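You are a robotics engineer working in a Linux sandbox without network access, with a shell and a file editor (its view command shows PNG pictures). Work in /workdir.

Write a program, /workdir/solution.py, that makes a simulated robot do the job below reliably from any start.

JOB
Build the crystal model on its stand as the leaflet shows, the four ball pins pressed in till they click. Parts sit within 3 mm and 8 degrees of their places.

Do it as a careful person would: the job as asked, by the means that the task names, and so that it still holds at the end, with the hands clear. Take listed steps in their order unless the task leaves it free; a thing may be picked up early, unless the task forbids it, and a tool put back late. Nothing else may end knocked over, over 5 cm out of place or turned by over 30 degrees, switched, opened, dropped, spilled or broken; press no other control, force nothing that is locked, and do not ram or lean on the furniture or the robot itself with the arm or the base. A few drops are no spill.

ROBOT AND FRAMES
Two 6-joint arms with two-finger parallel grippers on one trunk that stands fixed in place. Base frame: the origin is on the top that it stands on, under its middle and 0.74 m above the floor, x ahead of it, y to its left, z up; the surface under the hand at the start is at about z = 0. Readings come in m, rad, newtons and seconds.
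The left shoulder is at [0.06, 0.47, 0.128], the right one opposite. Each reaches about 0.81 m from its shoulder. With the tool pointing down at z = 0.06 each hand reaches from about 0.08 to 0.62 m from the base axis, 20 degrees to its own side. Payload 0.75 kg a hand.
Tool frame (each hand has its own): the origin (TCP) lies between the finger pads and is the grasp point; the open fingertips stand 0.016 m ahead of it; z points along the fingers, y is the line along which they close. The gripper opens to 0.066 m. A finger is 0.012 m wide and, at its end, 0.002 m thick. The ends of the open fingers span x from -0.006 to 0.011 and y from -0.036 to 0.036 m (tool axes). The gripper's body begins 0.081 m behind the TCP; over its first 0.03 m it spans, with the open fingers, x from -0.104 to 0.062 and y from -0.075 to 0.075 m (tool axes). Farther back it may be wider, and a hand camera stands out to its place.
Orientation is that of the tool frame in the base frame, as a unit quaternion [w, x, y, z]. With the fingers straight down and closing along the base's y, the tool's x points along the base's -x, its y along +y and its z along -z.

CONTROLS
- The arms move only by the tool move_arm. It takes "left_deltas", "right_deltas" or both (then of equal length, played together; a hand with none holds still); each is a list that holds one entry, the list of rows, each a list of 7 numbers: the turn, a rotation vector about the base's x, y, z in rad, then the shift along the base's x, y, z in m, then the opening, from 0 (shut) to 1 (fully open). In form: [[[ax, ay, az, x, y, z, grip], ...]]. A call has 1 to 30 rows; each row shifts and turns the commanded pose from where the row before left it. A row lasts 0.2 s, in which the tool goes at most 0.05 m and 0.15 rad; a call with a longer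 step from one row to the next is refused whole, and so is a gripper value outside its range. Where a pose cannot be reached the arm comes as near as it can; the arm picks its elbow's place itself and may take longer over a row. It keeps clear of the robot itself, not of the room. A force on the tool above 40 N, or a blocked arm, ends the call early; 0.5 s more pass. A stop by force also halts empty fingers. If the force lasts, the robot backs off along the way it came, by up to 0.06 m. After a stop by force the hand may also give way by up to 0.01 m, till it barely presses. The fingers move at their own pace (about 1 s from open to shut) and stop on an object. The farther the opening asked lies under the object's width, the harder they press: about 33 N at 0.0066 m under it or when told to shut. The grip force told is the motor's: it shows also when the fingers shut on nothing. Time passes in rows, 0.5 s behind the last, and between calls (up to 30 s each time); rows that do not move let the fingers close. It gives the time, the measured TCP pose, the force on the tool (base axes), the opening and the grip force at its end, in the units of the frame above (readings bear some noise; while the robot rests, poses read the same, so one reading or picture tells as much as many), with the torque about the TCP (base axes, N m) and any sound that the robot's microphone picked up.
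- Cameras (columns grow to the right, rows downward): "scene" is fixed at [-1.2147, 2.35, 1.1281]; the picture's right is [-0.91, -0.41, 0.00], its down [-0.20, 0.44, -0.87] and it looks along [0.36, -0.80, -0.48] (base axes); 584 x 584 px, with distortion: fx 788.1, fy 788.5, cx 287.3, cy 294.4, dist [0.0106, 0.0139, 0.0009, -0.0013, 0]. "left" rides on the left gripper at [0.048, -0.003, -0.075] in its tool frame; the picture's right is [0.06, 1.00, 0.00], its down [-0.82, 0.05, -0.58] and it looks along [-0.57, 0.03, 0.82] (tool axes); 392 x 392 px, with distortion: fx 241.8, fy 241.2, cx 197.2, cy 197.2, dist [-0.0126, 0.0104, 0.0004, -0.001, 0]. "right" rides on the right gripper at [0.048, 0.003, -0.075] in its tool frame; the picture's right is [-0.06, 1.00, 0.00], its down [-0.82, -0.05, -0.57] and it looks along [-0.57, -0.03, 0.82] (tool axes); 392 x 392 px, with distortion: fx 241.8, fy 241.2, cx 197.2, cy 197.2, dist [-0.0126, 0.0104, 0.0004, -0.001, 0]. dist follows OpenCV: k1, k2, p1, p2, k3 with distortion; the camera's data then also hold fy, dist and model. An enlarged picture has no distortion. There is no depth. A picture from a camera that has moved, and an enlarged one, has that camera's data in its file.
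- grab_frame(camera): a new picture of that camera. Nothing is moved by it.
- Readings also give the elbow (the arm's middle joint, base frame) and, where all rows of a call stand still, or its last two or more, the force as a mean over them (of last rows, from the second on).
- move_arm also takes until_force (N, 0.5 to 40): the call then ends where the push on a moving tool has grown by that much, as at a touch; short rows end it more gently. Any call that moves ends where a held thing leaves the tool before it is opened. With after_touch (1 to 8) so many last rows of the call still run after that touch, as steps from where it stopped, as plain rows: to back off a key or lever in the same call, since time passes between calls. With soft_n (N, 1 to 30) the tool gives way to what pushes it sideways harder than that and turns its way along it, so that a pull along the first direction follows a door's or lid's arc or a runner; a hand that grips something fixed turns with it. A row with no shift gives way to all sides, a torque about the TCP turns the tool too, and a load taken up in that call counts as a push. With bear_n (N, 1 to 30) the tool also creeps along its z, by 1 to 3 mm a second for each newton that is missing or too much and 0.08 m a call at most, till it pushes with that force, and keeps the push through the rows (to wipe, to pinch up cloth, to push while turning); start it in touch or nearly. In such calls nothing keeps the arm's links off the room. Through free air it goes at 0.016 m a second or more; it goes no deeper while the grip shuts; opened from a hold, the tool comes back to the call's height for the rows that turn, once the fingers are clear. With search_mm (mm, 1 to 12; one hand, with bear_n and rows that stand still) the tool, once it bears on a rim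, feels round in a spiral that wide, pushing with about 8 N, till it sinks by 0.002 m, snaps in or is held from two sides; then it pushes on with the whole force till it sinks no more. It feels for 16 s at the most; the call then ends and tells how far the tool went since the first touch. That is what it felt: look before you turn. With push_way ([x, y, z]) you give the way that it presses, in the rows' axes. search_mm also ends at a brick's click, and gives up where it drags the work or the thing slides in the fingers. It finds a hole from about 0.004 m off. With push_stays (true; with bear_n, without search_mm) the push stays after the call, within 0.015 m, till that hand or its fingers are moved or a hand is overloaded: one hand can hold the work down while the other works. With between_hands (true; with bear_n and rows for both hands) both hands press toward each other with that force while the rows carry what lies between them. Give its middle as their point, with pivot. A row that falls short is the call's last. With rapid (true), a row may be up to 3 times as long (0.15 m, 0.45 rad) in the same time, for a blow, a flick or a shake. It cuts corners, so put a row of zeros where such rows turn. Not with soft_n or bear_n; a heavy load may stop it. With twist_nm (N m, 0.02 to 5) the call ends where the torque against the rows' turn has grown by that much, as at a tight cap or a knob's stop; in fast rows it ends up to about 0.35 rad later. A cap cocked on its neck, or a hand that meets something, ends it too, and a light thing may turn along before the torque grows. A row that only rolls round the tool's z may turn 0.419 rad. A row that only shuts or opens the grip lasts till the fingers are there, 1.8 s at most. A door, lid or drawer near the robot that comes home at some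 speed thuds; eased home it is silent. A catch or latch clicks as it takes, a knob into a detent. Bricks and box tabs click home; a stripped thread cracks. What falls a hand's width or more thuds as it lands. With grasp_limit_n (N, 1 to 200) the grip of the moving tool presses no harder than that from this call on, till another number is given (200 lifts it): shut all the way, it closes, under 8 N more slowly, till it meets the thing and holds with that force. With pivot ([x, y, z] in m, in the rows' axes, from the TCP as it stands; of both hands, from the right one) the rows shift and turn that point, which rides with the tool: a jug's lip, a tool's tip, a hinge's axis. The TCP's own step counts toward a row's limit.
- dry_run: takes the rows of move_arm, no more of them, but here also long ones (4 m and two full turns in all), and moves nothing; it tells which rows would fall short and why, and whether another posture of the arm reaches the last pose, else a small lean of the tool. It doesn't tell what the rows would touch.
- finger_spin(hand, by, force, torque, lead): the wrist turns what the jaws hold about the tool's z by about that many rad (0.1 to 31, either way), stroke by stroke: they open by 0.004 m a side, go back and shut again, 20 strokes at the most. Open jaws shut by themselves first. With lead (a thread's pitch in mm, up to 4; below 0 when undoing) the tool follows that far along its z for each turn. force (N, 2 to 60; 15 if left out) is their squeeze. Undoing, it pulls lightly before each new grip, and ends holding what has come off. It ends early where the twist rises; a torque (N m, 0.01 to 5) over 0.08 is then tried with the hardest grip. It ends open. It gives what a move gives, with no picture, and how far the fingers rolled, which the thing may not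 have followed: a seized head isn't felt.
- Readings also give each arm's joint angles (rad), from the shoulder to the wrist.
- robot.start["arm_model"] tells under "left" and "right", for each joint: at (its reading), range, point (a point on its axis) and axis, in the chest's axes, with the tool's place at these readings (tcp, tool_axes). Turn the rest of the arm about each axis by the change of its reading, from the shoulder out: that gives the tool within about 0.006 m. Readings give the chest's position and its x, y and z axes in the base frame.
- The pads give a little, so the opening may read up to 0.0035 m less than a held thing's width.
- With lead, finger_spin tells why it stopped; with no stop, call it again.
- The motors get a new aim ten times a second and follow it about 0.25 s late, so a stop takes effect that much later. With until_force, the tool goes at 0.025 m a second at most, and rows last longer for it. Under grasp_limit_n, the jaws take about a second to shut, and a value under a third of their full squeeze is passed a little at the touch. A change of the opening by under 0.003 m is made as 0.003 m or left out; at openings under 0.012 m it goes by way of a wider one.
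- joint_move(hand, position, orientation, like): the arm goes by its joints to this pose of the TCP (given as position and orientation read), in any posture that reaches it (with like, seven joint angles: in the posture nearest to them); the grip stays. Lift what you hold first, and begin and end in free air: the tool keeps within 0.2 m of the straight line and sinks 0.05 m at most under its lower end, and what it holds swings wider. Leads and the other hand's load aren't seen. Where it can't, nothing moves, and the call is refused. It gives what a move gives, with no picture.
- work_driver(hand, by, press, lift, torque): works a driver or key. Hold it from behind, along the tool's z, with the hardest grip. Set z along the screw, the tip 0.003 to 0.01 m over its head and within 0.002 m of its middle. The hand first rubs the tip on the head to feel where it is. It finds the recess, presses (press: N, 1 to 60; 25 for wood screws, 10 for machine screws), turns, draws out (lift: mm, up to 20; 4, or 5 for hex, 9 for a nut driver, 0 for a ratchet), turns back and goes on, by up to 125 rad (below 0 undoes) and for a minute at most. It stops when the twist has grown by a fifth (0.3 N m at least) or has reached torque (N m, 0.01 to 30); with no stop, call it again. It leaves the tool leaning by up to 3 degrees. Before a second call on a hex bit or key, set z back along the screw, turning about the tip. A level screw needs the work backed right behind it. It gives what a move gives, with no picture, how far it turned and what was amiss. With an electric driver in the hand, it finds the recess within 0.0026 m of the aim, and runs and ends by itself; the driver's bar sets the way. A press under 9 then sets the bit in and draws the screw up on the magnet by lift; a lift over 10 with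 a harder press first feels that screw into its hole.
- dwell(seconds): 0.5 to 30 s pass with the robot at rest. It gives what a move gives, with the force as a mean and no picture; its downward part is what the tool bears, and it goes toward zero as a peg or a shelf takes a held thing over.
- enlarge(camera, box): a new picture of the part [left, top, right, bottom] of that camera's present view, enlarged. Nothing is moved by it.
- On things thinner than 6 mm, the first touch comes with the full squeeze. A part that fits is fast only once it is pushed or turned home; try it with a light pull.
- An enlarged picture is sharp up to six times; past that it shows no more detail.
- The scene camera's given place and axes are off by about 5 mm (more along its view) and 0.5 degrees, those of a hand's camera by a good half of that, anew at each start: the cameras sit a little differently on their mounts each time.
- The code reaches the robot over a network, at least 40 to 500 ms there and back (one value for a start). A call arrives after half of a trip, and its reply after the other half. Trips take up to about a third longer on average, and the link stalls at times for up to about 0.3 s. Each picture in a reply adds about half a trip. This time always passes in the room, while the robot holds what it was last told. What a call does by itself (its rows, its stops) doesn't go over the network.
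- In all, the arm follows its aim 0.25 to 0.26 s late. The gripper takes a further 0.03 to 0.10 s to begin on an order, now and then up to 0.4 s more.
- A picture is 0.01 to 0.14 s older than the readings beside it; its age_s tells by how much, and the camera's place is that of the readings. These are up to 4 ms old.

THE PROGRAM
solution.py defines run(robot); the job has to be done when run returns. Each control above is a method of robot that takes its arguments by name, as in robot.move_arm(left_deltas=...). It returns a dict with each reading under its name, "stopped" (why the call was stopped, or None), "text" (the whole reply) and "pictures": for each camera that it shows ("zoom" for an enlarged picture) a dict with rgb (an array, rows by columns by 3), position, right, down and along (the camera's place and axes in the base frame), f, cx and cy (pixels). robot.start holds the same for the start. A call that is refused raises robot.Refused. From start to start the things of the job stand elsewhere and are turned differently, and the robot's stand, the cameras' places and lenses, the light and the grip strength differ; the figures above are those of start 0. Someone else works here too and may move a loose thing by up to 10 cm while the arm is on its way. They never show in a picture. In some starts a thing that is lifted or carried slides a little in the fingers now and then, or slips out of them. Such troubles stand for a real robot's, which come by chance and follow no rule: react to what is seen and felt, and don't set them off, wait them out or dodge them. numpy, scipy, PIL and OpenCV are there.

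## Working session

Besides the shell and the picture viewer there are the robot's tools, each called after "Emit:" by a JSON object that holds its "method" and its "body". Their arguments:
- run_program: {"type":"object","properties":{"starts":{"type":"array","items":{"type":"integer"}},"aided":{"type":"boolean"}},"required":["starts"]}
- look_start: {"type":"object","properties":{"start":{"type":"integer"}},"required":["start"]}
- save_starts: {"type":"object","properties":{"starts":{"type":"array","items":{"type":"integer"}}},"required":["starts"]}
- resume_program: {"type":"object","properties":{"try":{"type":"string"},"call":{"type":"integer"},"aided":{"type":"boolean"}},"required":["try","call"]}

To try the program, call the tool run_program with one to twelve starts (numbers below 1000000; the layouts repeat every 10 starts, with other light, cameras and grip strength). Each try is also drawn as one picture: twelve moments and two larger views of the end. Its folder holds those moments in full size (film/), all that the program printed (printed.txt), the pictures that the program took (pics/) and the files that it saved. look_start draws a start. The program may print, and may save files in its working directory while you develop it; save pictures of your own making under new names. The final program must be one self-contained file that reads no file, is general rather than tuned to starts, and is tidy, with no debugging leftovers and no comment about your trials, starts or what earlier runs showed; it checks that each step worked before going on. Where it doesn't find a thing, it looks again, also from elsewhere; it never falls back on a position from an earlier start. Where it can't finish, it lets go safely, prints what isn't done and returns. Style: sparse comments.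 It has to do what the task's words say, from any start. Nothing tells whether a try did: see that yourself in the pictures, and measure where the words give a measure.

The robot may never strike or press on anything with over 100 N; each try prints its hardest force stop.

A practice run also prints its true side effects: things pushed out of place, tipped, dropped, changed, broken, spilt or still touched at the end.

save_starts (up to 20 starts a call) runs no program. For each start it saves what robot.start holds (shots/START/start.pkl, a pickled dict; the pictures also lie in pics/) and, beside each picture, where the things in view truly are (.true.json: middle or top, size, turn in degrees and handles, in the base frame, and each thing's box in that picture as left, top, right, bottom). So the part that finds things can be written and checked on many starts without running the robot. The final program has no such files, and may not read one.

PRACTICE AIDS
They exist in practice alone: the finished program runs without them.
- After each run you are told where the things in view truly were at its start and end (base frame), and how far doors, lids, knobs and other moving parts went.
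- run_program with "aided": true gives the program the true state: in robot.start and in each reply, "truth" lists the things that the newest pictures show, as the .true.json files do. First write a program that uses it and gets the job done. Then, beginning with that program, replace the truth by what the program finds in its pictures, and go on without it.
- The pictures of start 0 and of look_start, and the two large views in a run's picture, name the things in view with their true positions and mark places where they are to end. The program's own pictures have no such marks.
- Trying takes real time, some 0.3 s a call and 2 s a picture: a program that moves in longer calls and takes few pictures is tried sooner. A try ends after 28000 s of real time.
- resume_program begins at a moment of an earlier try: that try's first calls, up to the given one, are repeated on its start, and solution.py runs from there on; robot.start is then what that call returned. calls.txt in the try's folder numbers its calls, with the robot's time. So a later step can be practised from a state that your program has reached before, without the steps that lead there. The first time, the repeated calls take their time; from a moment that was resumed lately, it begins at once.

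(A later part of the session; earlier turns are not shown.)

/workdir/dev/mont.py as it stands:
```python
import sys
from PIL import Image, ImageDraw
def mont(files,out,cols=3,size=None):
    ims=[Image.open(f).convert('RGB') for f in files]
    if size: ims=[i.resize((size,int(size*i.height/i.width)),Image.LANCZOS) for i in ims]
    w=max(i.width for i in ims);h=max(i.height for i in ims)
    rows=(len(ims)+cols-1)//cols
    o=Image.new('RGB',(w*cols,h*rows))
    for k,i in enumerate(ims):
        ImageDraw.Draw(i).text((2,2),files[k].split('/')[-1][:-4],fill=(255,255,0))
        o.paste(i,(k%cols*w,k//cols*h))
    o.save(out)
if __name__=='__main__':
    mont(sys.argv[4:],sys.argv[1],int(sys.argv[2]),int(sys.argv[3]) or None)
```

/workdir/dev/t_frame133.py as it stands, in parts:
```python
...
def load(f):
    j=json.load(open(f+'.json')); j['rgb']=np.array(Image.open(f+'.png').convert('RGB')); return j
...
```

Emit:
{"method": "run_program", "body": {"starts": [150,151,152,153,154,155,156,157,158,159]}}

```text
start 150: the program ran to its end; ended at 1249 s after 704 calls; force stops 0; side effects: none; picture: runs/032_start150/film.png
truly, at the start (base frame, m): crystal model stand middle [0.304, 0.069, 0.075], turned 100.0 degrees; green bead middle [0.069, 0.31, 0.016], turned 148.0 degrees; green bead middle [0.191, 0.229, 0.016], turned 47.0 degrees; green bead middle [0.231, 0.428, 0.025], turned -65.0 degrees; green bead middle [0.382, 0.257, 0.025], turned -173.0 degrees; red bead middle [0.273, 0.278, 0.023], turned -146.0 degrees; green bead middle [0.289, 0.382, 0.025], turned -71.0 degrees; green bead middle [0.278, 0.171, 0.017], turned 127.0 degrees; green bead middle [0.424, 0.419, 0.025], turned -177.0 degrees; green bead middle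 [0.438, 0.36, 0.025], turned 71.0 degrees; red bead middle [0.435, 0.253, 0.023], turned -136.0 degrees; grey spindle bead middle [0.499, 0.363, 0.036], turned 85.0 degrees; black spacer tube middle [0.255, -0.16, 0.039], turned -90.0 degrees; black spacer tube middle [0.315, -0.16, 0.039], turned -90.0 degrees; black spacer tube middle [0.375, -0.16, 0.039], turned -90.0 degrees; black spacer tube middle [0.435, -0.16, 0.039], turned -90.0 degrees
truly, at the end (base frame, m): crystal model stand middle [0.304, 0.067, 0.075], turned 99.0 degrees; green bead middle [0.346, 0.125, 0.14], turned -83.0 degrees; green bead middle [0.247, 0.108, 0.04], turned -87.0 degrees; green bead middle [0.263, 0.01, 0.14], turned 96.0 degrees; green bead middle [0.264, 0.01, 0.04], turned -76.0 degrees; red bead middle [0.305, 0.067, 0.04], turned -68.0 degrees; green bead middle [0.362, 0.026, 0.04], turned 61.0 degrees; green bead middle [0.346, 0.125, 0.04], turned -69.0 degrees; green bead middle [0.361, 0.027, 0.14], turned -122.0 degrees; green bead middle [0.247, 0.109, 0.14], turned 36.0 degrees; red bead middle [0.305, 0.067, 0.14], turned -140.0 degrees; grey spindle bead middle [0.304, 0.068, 0.09], turned -68.0 degrees; black spacer tube middle [0.361, 0.026, 0.086], turned 174.0 degrees; black spacer tube middle [0.263, 0.01, 0.086], turned -112.0 degrees; black spacer tube middle [0.247, 0.108, 0.086], turned -7.0 degrees; black spacer tube middle [0.345, 0.125, 0.086], turned -113.0 degrees
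The model is built, and all four pins have clicked.

start 151: the program ran to its end; ended at 1484 s after 734 calls; force stops 0; side effects: none; picture: runs/032_start151/film.png
truly, at the start (base frame, m): crystal model stand middle [0.294, -0.039, 0.075], turned -172.0 degrees; green bead middle [0.253, 0.255, 0.025], turned 5.0 degrees; green bead middle [0.321, 0.427, 0.016], turned 127.0 degrees; green bead middle [0.349, 0.168, 0.025], turned 155.0 degrees; green bead middle [0.409, 0.21, 0.025], turned 115.0 degrees; green bead middle [0.488, 0.041, 0.017], turned -15.0 degrees; green bead middle [0.24, 0.068, 0.017], turned -9.0 degrees; green bead middle [0.409, 0.117, 0.025], turned 26.0 degrees; red bead middle [0.341, 0.337, 0.023], turned -49.0 degrees; grey spindle bead middle [0.394, 0.36, 0.045], turned 31.0 degrees; black spacer tube middle [0.248, -0.257, 0.039], turned -91.0 degrees; black spacer tube middle [0.308, -0.258, 0.039], turned -91.0 degrees; black spacer tube middle [0.368, -0.258, 0.039], turned -91.0 degrees; black spacer tube middle [0.428, -0.259, 0.039], turned -91.0 degrees; white square frame middle [0.391, -0.394, 0.021], turned -91.0 degrees; red ball pin middle [0.29, -0.298, 0.019], turned 90.0 degrees
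truly, at the end (base frame, m): crystal model stand middle [0.294, -0.039, 0.075], turned -172.0 degrees; green bead middle [0.337, 0.018, 0.14], turned -109.0 degrees; green bead middle [0.35, -0.081, 0.14], turned -152.0 degrees; green bead middle [0.252, -0.095, 0.14], turned 47.0 degrees; green bead middle [0.35, -0.081, 0.04], turned -94.0 degrees; red bead middle [0.293, -0.038, 0.04], turned -30.0 degrees; green bead middle [0.237, 0.003, 0.14], turned 133.0 degrees; green bead middle [0.251, -0.095, 0.04], turned 13.0 degrees; green bead middle [0.238, 0.004, 0.04], turned 136.0 degrees; red bead middle [0.294, -0.038, 0.14], turned 137.0 degrees; grey spindle bead middle [0.293, -0.038, 0.09], turned -126.0 degrees; black spacer tube middle [0.351, -0.081, 0.086], turned -23.0 degrees; black spacer tube middle [0.251, -0.095, 0.086], turned -23.0 degrees; black spacer tube middle [0.237, 0.004, 0.086], turned -98.0 degrees; black spacer tube middle [0.336, 0.018, 0.086], turned 8.0 degrees; white square frame middle [0.294, -0.039, 0.12], turned -82.0 degrees
The model is built, and all four pins have clicked.

start 152: the program ran to its end; ended at 1643 s after 856 calls; force stops 0; side effects: none; picture: runs/032_start152/film.png
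truly, at the start (base frame, m): crystal model stand middle [0.288, 0.029, 0.075], turned 11.0 degrees; green bead middle [0.182, 0.395, 0.016], turned 158.0 degrees; green bead middle [0.131, 0.301, 0.016], turned -158.0 degrees; green bead middle [0.272, 0.165, 0.016], turned 124.0 degrees; green bead middle [0.359, 0.493, 0.016], turned 6.0 degrees; green bead middle [0.51, 0.33, 0.017], turned 92.0 degrees; green bead middle [0.423, 0.375, 0.025], turned -2.0 degrees; green bead middle [0.455, 0.218, 0.025], turned -18.0 degrees; red bead middle [0.455, 0.509, 0.015], turned -161.0 degrees; grey spindle bead middle [0.376, 0.302, 0.045], turned 86.0 degrees; black spacer tube middle [0.256, -0.152, 0.039], turned -94.0 degrees; black spacer tube middle [0.316, -0.156, 0.039], turned -94.0 degrees; black spacer tube middle [0.376, -0.16, 0.039], turned -94.0 degrees; black spacer tube middle [0.436, -0.164, 0.039], turned -94.0 degrees; white square frame middle [0.392, -0.296, 0.021], turned -94.0 degrees; red ball pin middle [0.193, -0.299, 0.01], turned 3.0 degrees
truly, at the end (base frame, m): crystal model stand middle [0.289, 0.03, 0.075], turned 12.0 degrees; green bead middle [0.348, -0.01, 0.14], turned -68.0 degrees; green bead middle [0.231, 0.068, 0.14], turned -114.0 degrees; green bead middle [0.25, -0.03, 0.04], turned -41.0 degrees; green bead middle [0.23, 0.068, 0.04], turned -22.0 degrees; red bead middle [0.289, 0.03, 0.14], turned 71.0 degrees; green bead middle [0.328, 0.089, 0.14], turned -171.0 degrees; green bead middle [0.25, -0.03, 0.14], turned -112.0 degrees; green bead middle [0.348, -0.009, 0.04], turned -79.0 degrees; green bead middle [0.328, 0.089, 0.04], turned 110.0 degrees; red bead middle [0.289, 0.029, 0.04], turned 173.0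 degrees; grey spindle bead middle [0.289, 0.029, 0.09], turned 22.0 degrees; black spacer tube middle [0.25, -0.03, 0.086], turned -52.0 degrees; black spacer tube middle [0.348, -0.01, 0.086], turned -171.0 degrees; black spacer tube middle [0.23, 0.068, 0.086], turned -114.0 degrees; black spacer tube middle [0.328, 0.088, 0.086], turned 7.0 degrees
The model is built, and all four pins have clicked.

start 153: the program ran to its end; ended at 1823 s after 848 calls; force stops 0; side effects: none; picture: runs/032_start153/film.png
truly, at the start (base frame, m): crystal model stand middle [0.303, 0.012, 0.075], turned 47.0 degrees; green bead middle [0.188, 0.494, 0.017], turned 50.0 degrees; green bead middle [0.26, 0.371, 0.025], turned -90.0 degrees; green bead middle [0.074, 0.268, 0.016], turned -90.0 degrees; green bead middle [0.445, 0.269, 0.025], turned -36.0 degrees; green bead middle [0.325, 0.309, 0.025], turned -90.0 degrees; green bead middle [0.374, 0.251, 0.025], turned 139.0 degrees; green bead middle [0.267, 0.579, 0.017], turned 167.0 degrees; green bead middle [0.468, 0.366, 0.025], turned -74.0 degrees; red bead middle [0.294, 0.249, 0.023], turned 150.0 degrees; grey spindle bead middle [0.404, 0.403, 0.045], turned 46.0 degrees; black spacer tube middle [0.252, -0.16, 0.039], turned -88.0 degrees; black spacer tube middle [0.312, -0.158, 0.039], turned -88.0 degrees; black spacer tube middle [0.372, -0.156, 0.039], turned -88.0 degrees; black spacer tube middle [0.432, -0.154, 0.039], turned -88.0 degrees; white square frame middle [0.402, -0.29, 0.021], turned -88.0 degrees
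truly, at the end (base frame, m): crystal model stand middle [0.301, 0.011, 0.075], turned 48.0 degrees; green bead middle [0.372, 0.014, 0.14], turned 27.0 degrees; green bead middle [0.305, -0.06, 0.04], turned 80.0 degrees; green bead middle [0.231, 0.008, 0.04], turned -122.0 degrees; green bead middle [0.372, 0.014, 0.04], turned 179.0 degrees; green bead middle [0.298, 0.081, 0.04], turned -78.0 degrees; green bead middle [0.305, -0.06, 0.14], turned 67.0 degrees; green bead middle [0.23, 0.007, 0.14], turned 125.0 degrees; red bead middle [0.301, 0.011, 0.04], turned -77.0 degrees; grey spindle bead middle [0.301, 0.01, 0.09], turned -94.0 degrees; black spacer tube middle [0.231, 0.007, 0.086], turned 170.0 degrees; black spacer tube middle [0.305, -0.06, 0.086], turned -70.0 degrees; black spacer tube middle [0.372, 0.014, 0.086], turned 26.0 degrees; white square frame middle [0.302, 0.01, 0.12], turned -132.0 degrees; red ball pin middle [0.338, -0.023, 0.058], turned -72.0 degrees; red ball pin middle [0.264, 0.044, 0.058], turned 175.0 degrees
The model is built, and all four pins have clicked.

start 154: the program ran to its end; ended at 1451 s after 753 calls; force stops 0; side effects: none; picture: runs/032_start154/film.png
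truly, at the start (base frame, m): crystal model stand middle [0.355, 0.058, 0.075], turned 33.0 degrees; green bead middle [0.277, 0.42, 0.025], turned 5.0 degrees; green bead middle [0.26, 0.247, 0.025], turned -90.0 degrees; green bead middle [0.489, 0.355, 0.025], turned 93.0 degrees; red bead middle [0.26, 0.309, 0.023], turned -90.0 degrees; green bead middle [0.442, 0.216, 0.025], turned -96.0 degrees; green bead middle [0.325, 0.247, 0.025], turned -90.0 degrees; green bead middle [0.476, 0.435, 0.025], turned 81.0 degrees; green bead middle [0.479, 0.296, 0.025], turned -79.0 degrees; red bead middle [0.306, 0.479, 0.014], turned -4.0 degrees; grey spindle bead middle [0.366, 0.302, 0.045], turned -27.0 degrees; black spacer tube middle [0.255, -0.16, 0.039], turned -90.0 degrees; black spacer tube middle [0.315, -0.16, 0.039], turned -90.0 degrees; black spacer tube middle [0.375, -0.16, 0.039], turned -90.0 degrees; black spacer tube middle [0.435, -0.16, 0.039], turned -90.0 degrees; white square frame middle [0.402, -0.295, 0.021], turned -90.0 degrees
truly, at the end (base frame, m): crystal model stand middle [0.356, 0.057, 0.075], turned 32.0 degrees; green bead middle [0.288, 0.073, 0.14], turned 155.0 degrees; green bead middle [0.34, -0.011, 0.14], turned 97.0 degrees; green bead middle [0.339, -0.012, 0.04], turned 38.0 degrees; green bead middle [0.373, 0.125, 0.14], turned -132.0 degrees; red bead middle [0.356, 0.058, 0.04], turned -160.0 degrees; green bead middle [0.288, 0.073, 0.04], turned -122.0 degrees; green bead middle [0.373, 0.125, 0.04], turned 157.0 degrees; green bead middle [0.425, 0.04, 0.14], turned 22.0 degrees; green bead middle [0.425, 0.041, 0.04], turned 128.0 degrees; red bead middle [0.356, 0.057, 0.14], turned 174.0 degrees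; grey spindle bead middle [0.356, 0.057, 0.09], turned 48.0 degrees; black spacer tube middle [0.373, 0.126, 0.086], turned -131.0 degrees; black spacer tube middle [0.287, 0.074, 0.086], turned -54.0 degrees; black spacer tube middle [0.339, -0.012, 0.086], turned 47.0 degrees; black spacer tube middle [0.425, 0.04, 0.086], turned -147.0 degrees
The model is built, and all four pins have clicked.

start 155: the program ran to its end; ended at 1715 s after 819 calls; force stops 0; side effects: none; picture: runs/032_start155/film.png
truly, at the start (base frame, m): crystal model stand middle [0.325, 0.05, 0.075], turned 150.0 degrees; green bead middle [0.195, 0.259, 0.025], turned -66.0 degrees; green bead middle [0.088, 0.337, 0.016], turned 127.0 degrees; green bead middle [0.093, 0.241, 0.016], turned -162.0 degrees; green bead middle [0.402, 0.324, 0.025], turned -67.0 degrees; green bead middle [0.322, 0.456, 0.025], turned 8.0 degrees; green bead middle [0.34, 0.305, 0.026], turned -176.0 degrees; green bead middle [0.164, 0.201, 0.016], turned -96.0 degrees; red bead middle [0.337, 0.229, 0.023], turned -69.0 degrees; grey spindle bead middle [0.281, 0.256, 0.045], turned 61.0 degrees; black spacer tube middle [0.205, -0.16, 0.039], turned -90.0 degrees; black spacer tube middle [0.265, -0.16, 0.039], turned -90.0 degrees; black spacer tube middle [0.325, -0.16, 0.039], turned -90.0 degrees; black spacer tube middle [0.385, -0.16, 0.039], turned -90.0 degrees; white square frame middle [0.35, -0.295, 0.021], turned -90.0 degrees; red ball pin middle [0.232, -0.324, 0.019], turned 153.0 degrees
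truly, at the end (base frame, m): crystal model stand middle [0.326, 0.05, 0.075], turned 150.0 degrees; green bead middle [0.258, 0.032, 0.04], turned 110.0 degrees; green bead middle [0.257, 0.032, 0.14], turned 36.0 degrees; green bead middle [0.308, 0.119, 0.14], turned 47.0 degrees; green bead middle [0.344, -0.019, 0.04], turned 140.0 degrees; green bead middle [0.343, -0.019, 0.14], turned -10.0 degrees; green bead middle [0.395, 0.067, 0.14], turned -6.0 degrees; green bead middle [0.394, 0.068, 0.04], turned -84.0 degrees; green bead middle [0.308, 0.118, 0.04], turned 55.0 degrees; red bead middle [0.326, 0.05, 0.04], turned 96.0 degrees; grey spindle bead middle [0.325, 0.05, 0.09], turned -74.0 degrees; black spacer tube middle [0.308, 0.119, 0.086], turned -135.0 degrees; black spacer tube middle [0.343, -0.019, 0.086], turned 165.0 degrees; black spacer tube middle [0.258, 0.032, 0.086], turned 179.0 degrees; white square frame middle [0.326, 0.05, 0.12], turned 60.0 degrees; red ball pin middle [0.369, 0.024, 0.058], turned -74.0 degrees
The model is built, and all four pins have clicked.

start 156: the program ran to its end; ended at 1583 s after 788 calls; force stops 0; side effects: none; picture: runs/032_start156/film.png
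truly, at the start (base frame, m): crystal model stand middle [0.238, -0.094, 0.075], turned 36.0 degrees; green bead middle [0.116, 0.355, 0.016], turned -118.0 degrees; green bead middle [0.077, 0.243, 0.016], turned -131.0 degrees; green bead middle [0.16, 0.17, 0.017], turned 61.0 degrees; green bead middle [0.453, 0.252, 0.025], turned 150.0 degrees; red bead middle [0.239, 0.195, 0.023], turned 114.0 degrees; green bead middle [0.353, 0.123, 0.025], turned -75.0 degrees; green bead middle [0.55, 0.177, 0.017], turned -9.0 degrees; green bead middle [0.491, 0.378, 0.016], turned 86.0 degrees; red bead middle [0.413, 0.106, 0.023], turned -139.0 degrees; grey spindle bead middle [0.464, 0.305, 0.045], turned -66.0 degrees; black spacer tube middle [0.255, -0.26, 0.039], turned -90.0 degrees; black spacer tube middle [0.315, -0.26, 0.039], turned -90.0 degrees; black spacer tube middle [0.375, -0.26, 0.039], turned -90.0 degrees; black spacer tube middle [0.435, -0.26, 0.039], turned -90.0 degrees; white square frame middle [0.4, -0.395, 0.021], turned -90.0 degrees
truly, at the end (base frame, m): crystal model stand middle [0.238, -0.094, 0.075], turned 37.0 degrees; green bead middle [0.168, -0.084, 0.14], turned 41.0 degrees; green bead middle [0.308, -0.105, 0.04], turned -47.0 degrees; green bead middle [0.168, -0.084, 0.04], turned -67.0 degrees; green bead middle [0.228, -0.164, 0.04], turned 69.0 degrees; red bead middle [0.238, -0.094, 0.04], turned -90.0 degrees; green bead middle [0.248, -0.025, 0.04], turned -135.0 degrees; green bead middle [0.248, -0.024, 0.14], turned -84.0 degrees; green bead middle [0.308, -0.105, 0.14], turned -124.0 degrees; green bead middle [0.227, -0.164, 0.14], turned -43.0 degrees; red bead middle [0.237, -0.094, 0.14], turned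 -130.0 degrees; grey spindle bead middle [0.238, -0.095, 0.09], turned -42.0 degrees; black spacer tube middle [0.227, -0.164, 0.086], turned -98.0 degrees; black spacer tube middle [0.307, -0.104, 0.086], turned -127.0 degrees; black spacer tube middle [0.167, -0.084, 0.086], turned 37.0 degrees; black spacer tube middle [0.248, -0.024, 0.086], turned 51.0 degrees
The model is built, and all four pins have clicked.

start 157: the program ran to its end; ended at 1523 s after 752 calls; force stops 1, the hardest at 40 N; side effects: none; picture: runs/032_start157/film.png
truly, at the start (base frame, m): crystal model stand middle [0.237, 0.072, 0.075], turned 113.0 degrees; green bead middle [0.093, 0.25, 0.016], turned 131.0 degrees; green bead middle [0.204, 0.497, 0.016], turned 143.0 degrees; green bead middle [0.23, 0.363, 0.025], turned 130.0 degrees; green bead middle [0.287, 0.418, 0.025], turned -7.0 degrees; red bead middle [0.044, 0.34, 0.014], turned -174.0 degrees; green bead middle [0.301, 0.226, 0.025], turned 178.0 degrees; green bead middle [0.457, 0.229, 0.025], turned -45.0 degrees; green bead middle [0.383, 0.5, 0.016], turned -16.0 degrees; green bead middle [0.38, 0.247, 0.025], turned -102.0 degrees; red bead middle [0.324, 0.339, 0.023], turned -22.0 degrees; grey spindle bead middle [0.471, 0.396, 0.045], turned 25.0 degrees; black spacer tube middle [0.255, -0.16, 0.039], turned -90.0 degrees; black spacer tube middle [0.315, -0.16, 0.039], turned -90.0 degrees; black spacer tube middle [0.375, -0.16, 0.039], turned -90.0 degrees; black spacer tube middle [0.435, -0.16, 0.039], turned -90.0 degrees
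truly, at the end (base frame, m): crystal model stand middle [0.237, 0.072, 0.075], turned 113.0 degrees; green bead middle [0.172, 0.098, 0.04], turned -27.0 degrees; green bead middle [0.303, 0.045, 0.14], turned -166.0 degrees; green bead middle [0.263, 0.137, 0.14], turned 49.0 degrees; green bead middle [0.171, 0.098, 0.14], turned -32.0 degrees; red bead middle [0.238, 0.072, 0.14], turned -15.0 degrees; green bead middle [0.264, 0.137, 0.04], turned -127.0 degrees; green bead middle [0.21, 0.006, 0.04], turned -146.0 degrees; green bead middle [0.211, 0.006, 0.14], turned -65.0 degrees; green bead middle [0.303, 0.045, 0.04], turned -10.0 degrees; red bead middle [0.238, 0.072, 0.04], turned -40.0 degrees; grey spindle bead middle [0.238, 0.072, 0.09], turned -54.0 degrees; black spacer tube middle [0.211, 0.006, 0.086], turned 37.0 degrees; black spacer tube middle [0.302, 0.046, 0.086], turned -170.0 degrees; black spacer tube middle [0.171, 0.098, 0.086], turned -172.0 degrees; black spacer tube middle [0.264, 0.138, 0.086], turned -1.0 degrees
The model is built, and all four pins have clicked.

start 158: the program ran to its end; ended at 1627 s after 872 calls; force stops 0; side effects: none; picture: runs/032_start158/film.png
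truly, at the start (base frame, m): crystal model stand middle [0.38, 0.062, 0.075], turned 178.0 degrees; green bead middle [0.063, 0.32, 0.016], turned -76.0 degrees; green bead middle [0.221, 0.336, 0.025], turned 5.0 degrees; green bead middle [0.342, 0.287, 0.025], turned 97.0 degrees; red bead middle [0.199, 0.498, 0.014], turned 4.0 degrees; green bead middle [0.48, 0.271, 0.025], turned -165.0 degrees; green bead middle [0.51, 0.343, 0.017], turned -98.0 degrees; green bead middle [0.437, 0.153, 0.017], turned 135.0 degrees; green bead middle [0.483, 0.454, 0.025], turned 68.0 degrees; red bead middle [0.273, 0.171, 0.014], turned -12.0 degrees; grey spindle bead middle [0.351, 0.203, 0.036], turned 67.0 degrees; black spacer tube middle [0.255, -0.16, 0.039], turned -90.0 degrees; black spacer tube middle [0.315, -0.16, 0.039], turned -90.0 degrees; black spacer tube middle [0.375, -0.16, 0.039], turned -90.0 degrees; black spacer tube middle [0.435, -0.16, 0.039], turned -90.0 degrees; white square frame middle [0.4, -0.295, 0.021], turned -90.0 degrees
truly, at the end (base frame, m): crystal model stand middle [0.381, 0.062, 0.075], turned 178.0 degrees; green bead middle [0.329, 0.013, 0.14], turned 160.0 degrees; green bead middle [0.333, 0.114, 0.14], turned 154.0 degrees; green bead middle [0.33, 0.013, 0.04], turned -172.0 degrees; green bead middle [0.429, 0.01, 0.14], turned -104.0 degrees; red bead middle [0.381, 0.061, 0.14], turned 61.0 degrees; green bead middle [0.433, 0.11, 0.04], turned 164.0 degrees; green bead middle [0.333, 0.113, 0.04], turned 80.0 degrees; green bead middle [0.433, 0.11, 0.14], turned -54.0 degrees; red bead middle [0.382, 0.062, 0.04], turned 5.0 degrees; grey spindle bead middle [0.381, 0.062, 0.09], turned 154.0 degrees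; black spacer tube middle [0.433, 0.11, 0.086], turned -122.0 degrees; black spacer tube middle [0.333, 0.113, 0.086], turned 176.0 degrees; black spacer tube middle [0.329, 0.013, 0.086], turned -153.0 degrees; black spacer tube middle [0.43, 0.01, 0.086], turned -105.0 degrees; white square frame middle [0.381, 0.061, 0.12], turned -2.0 degrees
The model is built, and all four pins have clicked.

start 159: the program ran to its end; ended at 1612 s after 827 calls; force stops 0; side effects: none; picture: runs/032_start159/film.png
truly, at the start (base frame, m): crystal model stand middle [0.323, 0.042, 0.075], turned -73.0 degrees; green bead middle [0.125, 0.329, 0.016], turned 134.0 degrees; green bead middle [0.254, 0.518, 0.016], turned -23.0 degrees; green bead middle [0.271, 0.292, 0.025], turned -99.0 degrees; green bead middle [0.329, 0.415, 0.025], turned -63.0 degrees; red bead middle [0.123, 0.248, 0.014], turned 15.0 degrees; green bead middle [0.362, 0.353, 0.025], turned -21.0 degrees; green bead middle [0.481, 0.377, 0.025], turned 176.0 degrees; green bead middle [0.452, 0.554, 0.017], turned -69.0 degrees; green bead middle [0.424, 0.359, 0.025], turned -11.0 degrees; red bead middle [0.453, 0.253, 0.023], turned -74.0 degrees; grey spindle bead middle [0.387, 0.259, 0.045], turned -66.0 degrees; black spacer tube middle [0.249, -0.165, 0.039], turned -87.0 degrees; black spacer tube middle [0.309, -0.161, 0.039], turned -87.0 degrees; black spacer tube middle [0.369, -0.157, 0.039], turned -87.0 degrees; black spacer tube middle [0.429, -0.154, 0.039], turned -87.0 degrees
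truly, at the end (base frame, m): crystal model stand middle [0.323, 0.043, 0.075], turned -72.0 degrees; green bead middle [0.292, -0.019, 0.14], turned 116.0 degrees; green bead middle [0.26, 0.076, 0.04], turned -24.0 degrees; green bead middle [0.355, 0.106, 0.14], turned -134.0 degrees; red bead middle [0.323, 0.044, 0.14], turned 64.0 degrees; green bead middle [0.356, 0.106, 0.04], turned 156.0 degrees; green bead middle [0.26, 0.076, 0.14], turned -105.0 degrees; green bead middle [0.386, 0.011, 0.14], turned -11.0 degrees; green bead middle [0.291, -0.02, 0.04], turned 62.0 degrees; red bead middle [0.323, 0.043, 0.04], turned 133.0 degrees; grey spindle bead middle [0.323, 0.043, 0.09], turned 50.0 degrees; black spacer tube middle [0.26, 0.075, 0.086], turned -172.0 degrees; black spacer tube middle [0.291, -0.019, 0.086], turned 7.0 degrees; black spacer tube middle [0.387, 0.011, 0.086], turned 167.0 degrees; black spacer tube middle [0.355, 0.107, 0.086], turned -150.0 degrees; white square frame middle [0.324, 0.043, 0.12], turned 18.0 degrees
The model is built, and all four pins have clicked.
```

```bash
cd /workdir; cat dev/check_end.py; ls runs/032_start157 runs/032_start157/film; grep -n -i "stop" runs/032_start157/calls.txt | head; cat runs/032_start15*/printed.txt; python3 - <<'E'
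import glob,sys
sys.path.insert(0,'dev')
from mont import mont
f=[]
for s in range(150,160):
    p=sorted(glob.glob(f'runs/032_start{s}/pics/*_zoom.png'),key=lambda p:int(p.split('/')[-1].split('_')[0]))
    f.append(p[-4])
mont(f,'v/end032.png',5,380)
E
```

```text
import numpy as np


def run(robot):
    r = robot.grab_frame(camera="scene")
    cam = r["pictures"]["scene"]
    stand = next(t for t in r["truth"] if "stand" in t["name"])
    c, yaw = np.array(stand["centre"]), np.radians(stand["yaw"])
    R = np.array([cam[k] for k in ("right", "down", "along")])

    def uv(X):
        Y = R @ (X - cam["position"])
        return Y[:2] / Y[2] * cam["f"] + [cam["cx"], cam["cy"]]

    seats = [np.array([c[0] + 0.05 * np.cos(yaw + k * np.pi / 2), c[1] + 0.05 * np.sin(yaw + k * np.pi / 2), 0.09]) for k in range(4)]
    seen = {}
    for X in seats + [s + [0, 0, 0.03] for s in seats]:
        u, v = uv(X)
        for h in (4, 6, 8, 12, 16):
            try:
                z = robot.enlarge(camera="scene", box=[int(u - h), int(v - h), int(u + h), int(v + h)])
            except robot.Refused as e:
                continue
            print("box", h, len(z.get("truth", [])), end="; ")
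            for t in z.get("truth", []):
                if "pin" in t["name"].split() or "frame" in t["name"]:
                    seen[tuple(t["centre"])] = t
            break
    u, v = uv(c)
    robot.enlarge(camera="scene", box=[int(u - 45), int(v - 45), int(u + 45), int(v + 45)])
    print("\nseats", np.round(seats, 4).tolist())
    for t in seen.values():
        print(t)
runs/032_start157:
calls.txt
film
film.png
pics
printed.txt
solution.py

runs/032_start157/film:
00_0s.png
01_41s.png
02_94s.png
03_139s.png
04_227s.png
05_359s.png
06_497s.png
07_768s.png
08_904s.png
09_1065s.png
10_1320s.png
11_1523s.png
The model is built, and all four pins have clicked.
The model is built, and all four pins have clicked.
The model is built, and all four pins have clicked.
The model is built, and all four pins have clicked.
The model is built, and all four pins have clicked.
The model is built, and all four pins have clicked.
The model is built, and all four pins have clicked.
The model is built, and all four pins have clicked.
The model is built, and all four pins have clicked.
The model is built, and all four pins have clicked.
```

View /workdir/runs/032_start157/film.png

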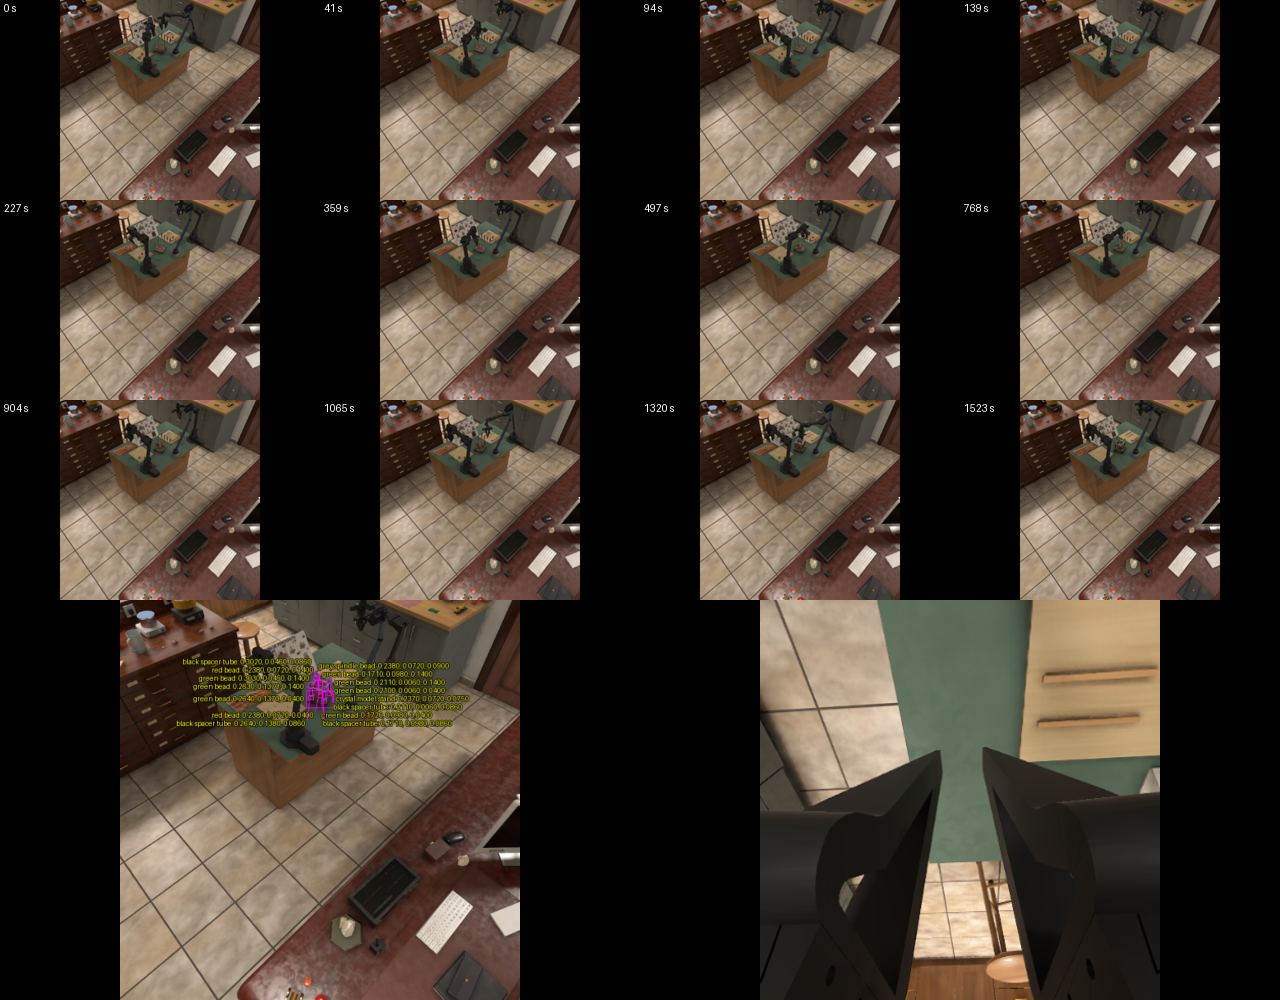

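View /workdir/v/end032.png

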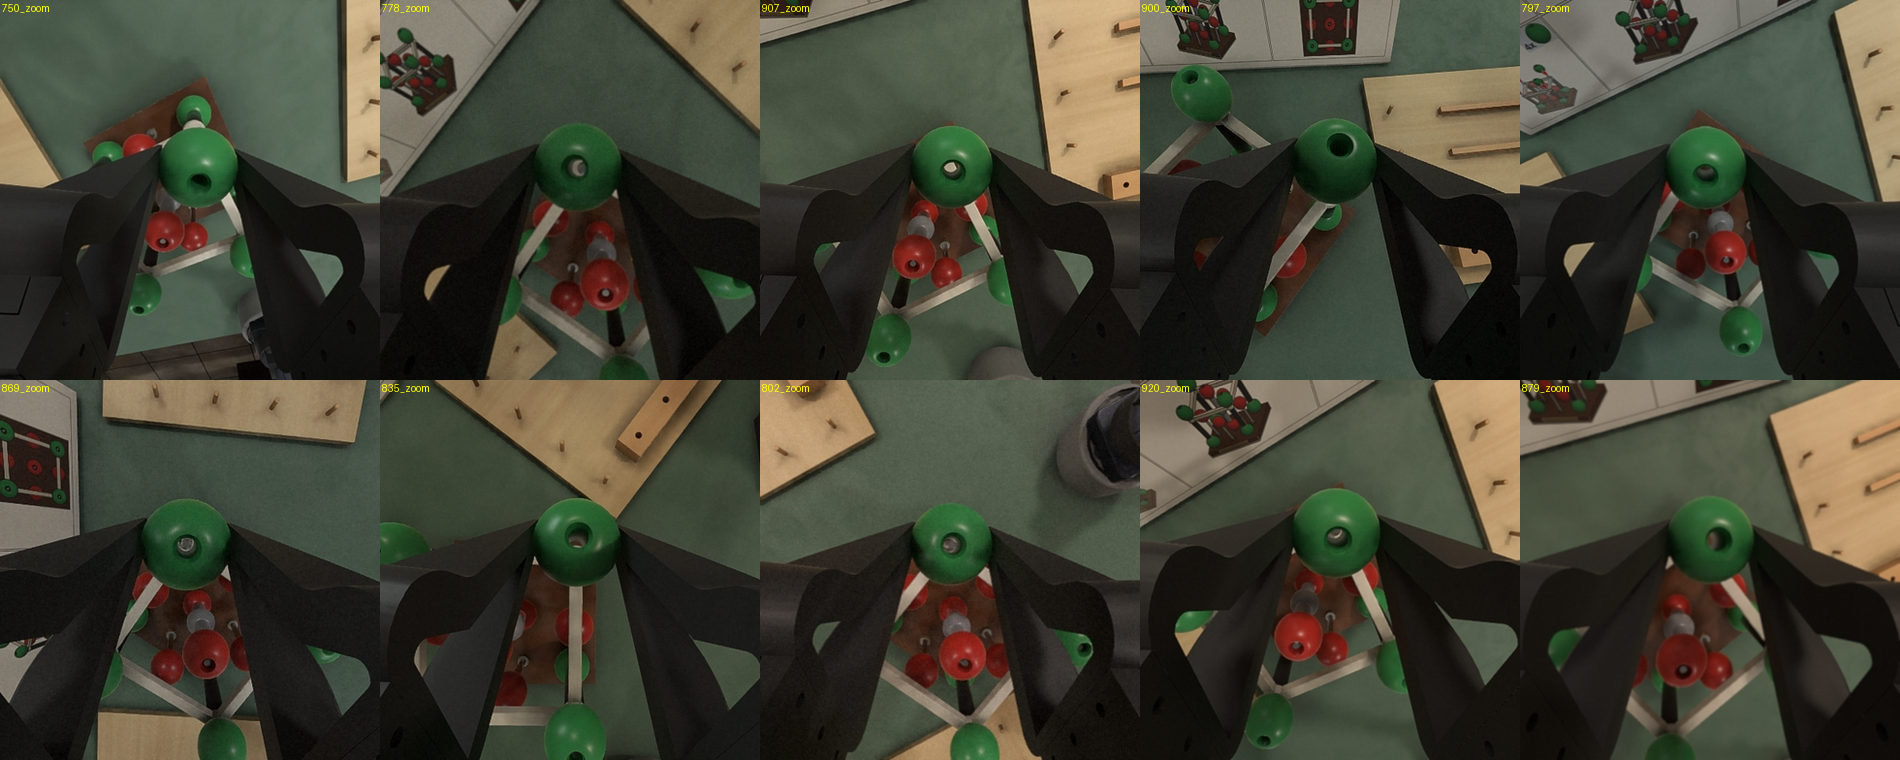

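```bash
cd /workdir; python3 - <<'E'
import re,glob,json,sys
import numpy as np
sys.path.insert(0,'dev')
from mont import mont
F=[]
for s in range(150,160):
    L=[l.split() for l in open(f'runs/032_start{s}/calls.txt') if l[0].isdigit()]
    seq=''.join(l[3][0] for l in L)
    p=sorted(glob.glob(f'runs/032_start{s}/pics/*_zoom.png'),key=lambda p:int(p.split('/')[-1].split('_')[0]))
    idx=[i for i,c in enumerate(seq) if c=='e']; p=p[len(p)-len(idx):]
    f=np.array([json.load(open(x[:-3]+'json'))['f'] for x in p])
    seq=list(seq)
    for i,ff in zip(idx,f):
        if ff<1.03*f.min(): seq[i]='W'
    seq=''.join(seq)
    hits=[(m.start()+1,m.end()-m.start()) for m in re.finditer(r'(m{1,3}W){3,}',seq) if m.start()>80]
    print(s,len(seq),'searches',hits,'presses',[(m.start()+1,m.group()) for m in re.finditer(r'em{8,}.{4}',seq)])
    for h,_ in hits:
        k=np.searchsorted(idx,h-1); F+=p[k-2:k+3]
    if s==157:
        for i in range(0,len(seq),100): print(i+1,seq[i:i+100])
print(len(F)//5)
if F: mont(F[:50],'v/search032.png',10,196)
E
```

```text
150 704 searches [] presses [(266, 'emmmmmmmmemem'), (368, 'emmmmmmmmmmmmemem'), (412, 'emmmmmmmmmemme')]
151 734 searches [(562, 6)] presses [(140, 'emmmmmmmmemeW'), (314, 'emmmmmmmmmemem'), (352, 'emmmmmmmmmmmmmmemem'), (441, 'emmmmmmmmmmmemem')]
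152 856 searches [] presses [(316, 'emmmmmmmmmmmmmmemem'), (361, 'emmmmmmmmmmemem')]
153 848 searches [(459, 56)] presses [(286, 'emmmmmmmmmmmemem'), (309, 'emmmmmmmmmemme'), (397, 'emmmmmmmmemme'), (445, 'emmmmmmmmmmemem'), (554, 'emmmmmmmmmmmemem')]
154 753 searches [] presses [(385, 'emmmmmmmmmmmmemme'), (465, 'emmmmmmmmmmmemme')]
155 819 searches [(105, 6)] presses [(147, 'emmmmmmmmmemeW'), (308, 'emmmmmmmmmmmmmemem'), (365, 'emmmmmmmmmmemem'), (525, 'emmmmmmmmmmemme')]
156 788 searches [] presses [(349, 'emmmmmmmmmemem'), (434, 'emmmmmmmmmmemem'), (496, 'emmmmmmmmmemem')]
157 752 searches [] presses [(296, 'emmmmmmmmmmmmmmmmemmm'), (412, 'emmmmmmmmmmemem')]
1 mmmWmWmWmWmWmWmWmWmWmWmWmWmWmemememmememmWmWmWmWmWmWmWmWmWmWmWmWmWmeWmememmememmemmememmemmmmemeWmem
101 emmmemememmemmmmemeWmememmmemememmemmmmemeWmmmememmmemememmemmmmmmemmeWmememmmemememmemmmmmemeWmmmme
201 mememmmemememmemmmmmemeWmmmmmememmmemmemememmemmmmeWmeeWemmemmmmmememmemmmmemeeWmmeWmmmememmmememmmm
301 mmmmmmmmmmmmemmmmmmmmmemememmemmmmemmemmmmmememmmemmmmmemeemmeWmmememmmememmmmmmmemmmememmemmmmemeem
401 eWmememmmememmmmmmmmmmemememmemmmmemeemeWmmmmememmmemmmemmmmmmmemmememmemmmmemeWmmmmmmmemmemmememmme
501 mememmemmmmemeWmmmmmmememmmemememmemmmmmemeWmmememmmemememmemmmmemeWmeemeWmmmmmmmememmmemmeemememdmm
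601 emmmmemeWmmememmmemmememmemmmmemeWmmmmmmmememmmemmememmemmmmemeWmmmememmmemememmemmmmemeWmmmmememmme
701 mememdmmemmmmemeWmmmememmmemememmemmmmemeWmmememmmem
158 872 searches [(388, 6), (779, 56)] presses [(325, 'emmmmmmmmmemme'), (370, 'emmmmmmmmmmmmemem'), (431, 'emmmmmmmmmmmmemme'), (514, 'emmmmmmmmmmmemme')]
159 827 searches [(428, 56)] presses [(273, 'emmmmmmmmmemem'), (547, 'emmmmmmmmemme')]
6
```

```bash
cd /workdir; python3 - <<'E'
import glob,sys
sys.path.insert(0,'dev')
from mont import mont
def pics(s,lo,hi):
    L=[l.split() for l in open(f'runs/032_start{s}/calls.txt') if l[0].isdigit()]
    idx=[int(l[0]) for l in L if l[3]=='enlarge']
    p=sorted(glob.glob(f'runs/032_start{s}/pics/*_zoom.png'),key=lambda p:int(p.split('/')[-1].split('_')[0]))[-len(idx):]
    return [x for x,i in zip(p,idx) if lo<=i<=hi]
F=[]
for s,h in ((151,562),(153,459),(155,105),(158,388),(158,779),(159,428)):
    F+=pics(s,h-30,h)[-6:]+pics(s,h+1,h+9)[:2]
mont(F,'v/search032.png',8,240)
mont(pics(157,286,345)[:16],'v/stop157.png',8,240)
E
sed -n '290,324p' runs/032_start157/calls.txt | tr '\n' ';'
```

```text
290 630.7 s enlarge;291 633.0 s move_arm;292 634.8 s move_arm;293 637.0 s move_arm;294 637.3 s enlarge;295 641.7 s move_arm;296 642.0 s enlarge;297 643.8 s move_arm;298 646.0 s move_arm;299 647.2 s move_arm;300 649.6 s move_arm;301 650.9 s move_arm;302 652.1 s move_arm;303 653.3 s move_arm;304 654.5 s move_arm;305 655.7 s move_arm;306 656.9 s move_arm;307 658.1 s move_arm;308 659.4 s move_arm;309 660.6 s move_arm;310 662.0 s move_arm;311 664.4 s move_arm;312 665.7 s move_arm;313 666.0 s enlarge;314 667.8 s move_arm;315 670.0 s move_arm;316 672.4 s move_arm;317 673.6 s move_arm;318 674.8 s move_arm;319 676.0 s move_arm;320 677.2 s move_arm;321 678.5 s move_arm;322 680.9 s move_arm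;323 681.2 s enlarge;324 684.8 s move_arm;
```

View /workdir/v/search032.png

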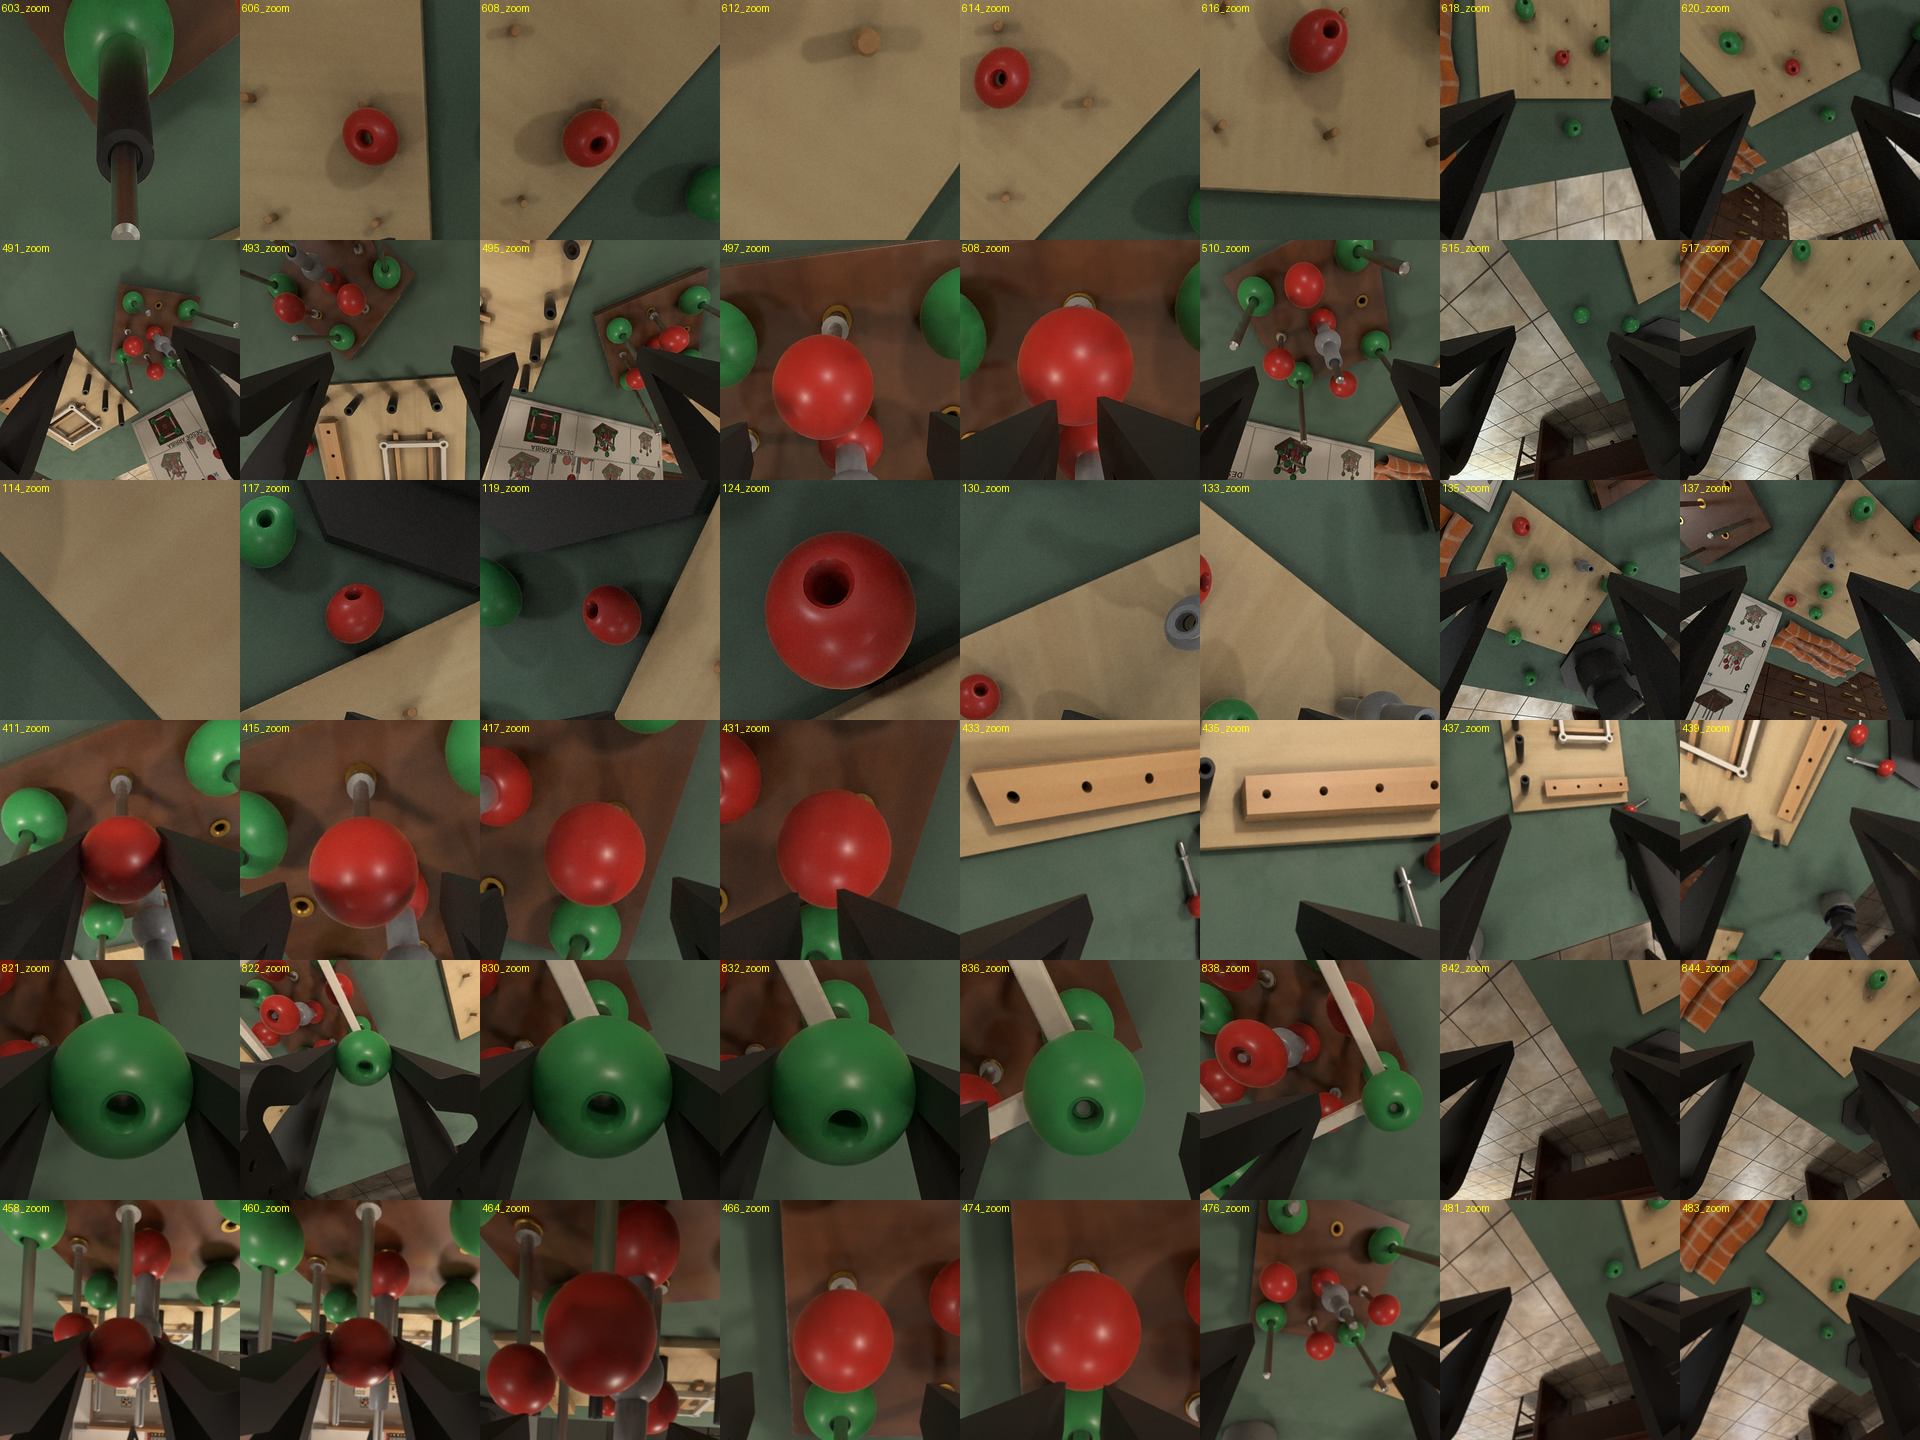

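View /workdir/v/stop157.png

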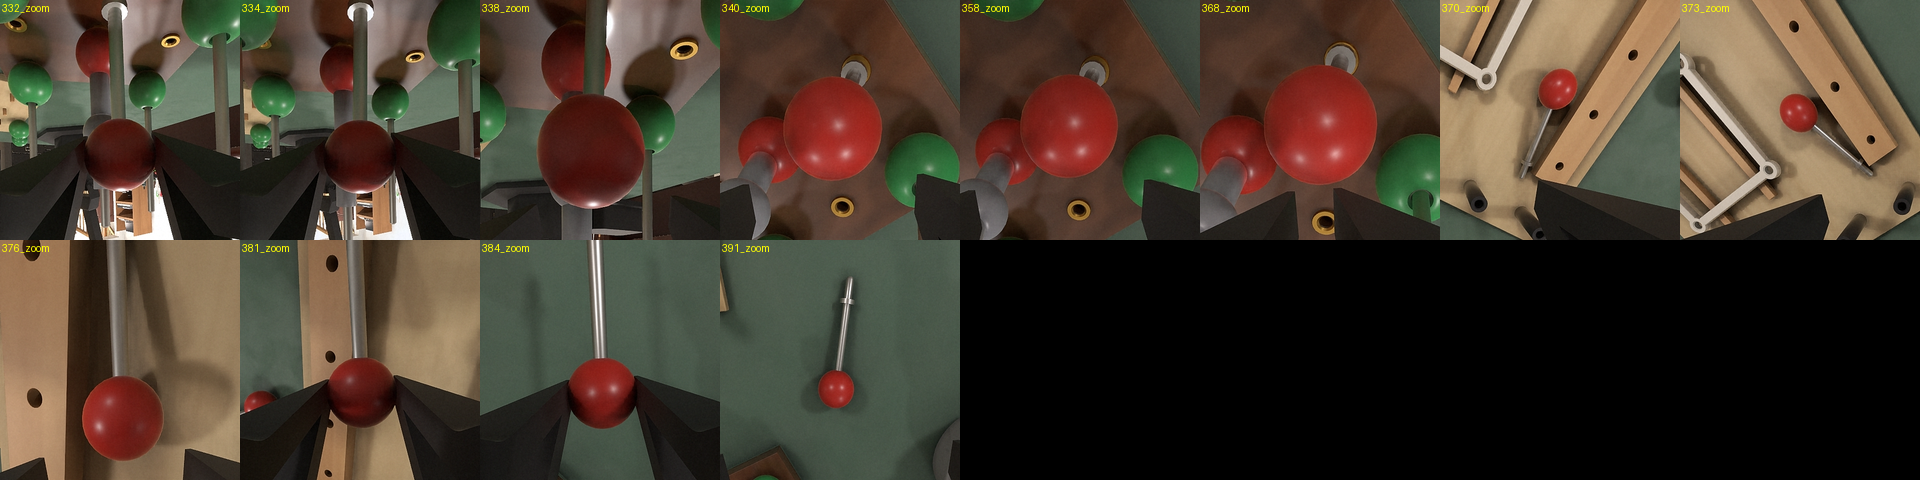

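```bash
cd /workdir; cmp solution.py dev/final_032.py && printf 'def run(robot):\n    print(robot.start["stopped"])\n    print(robot.start["text"][:900])\n' > solution.py; cat solution.py
```

```text
def run(robot):
    print(robot.start["stopped"])
    print(robot.start["text"][:900])
```

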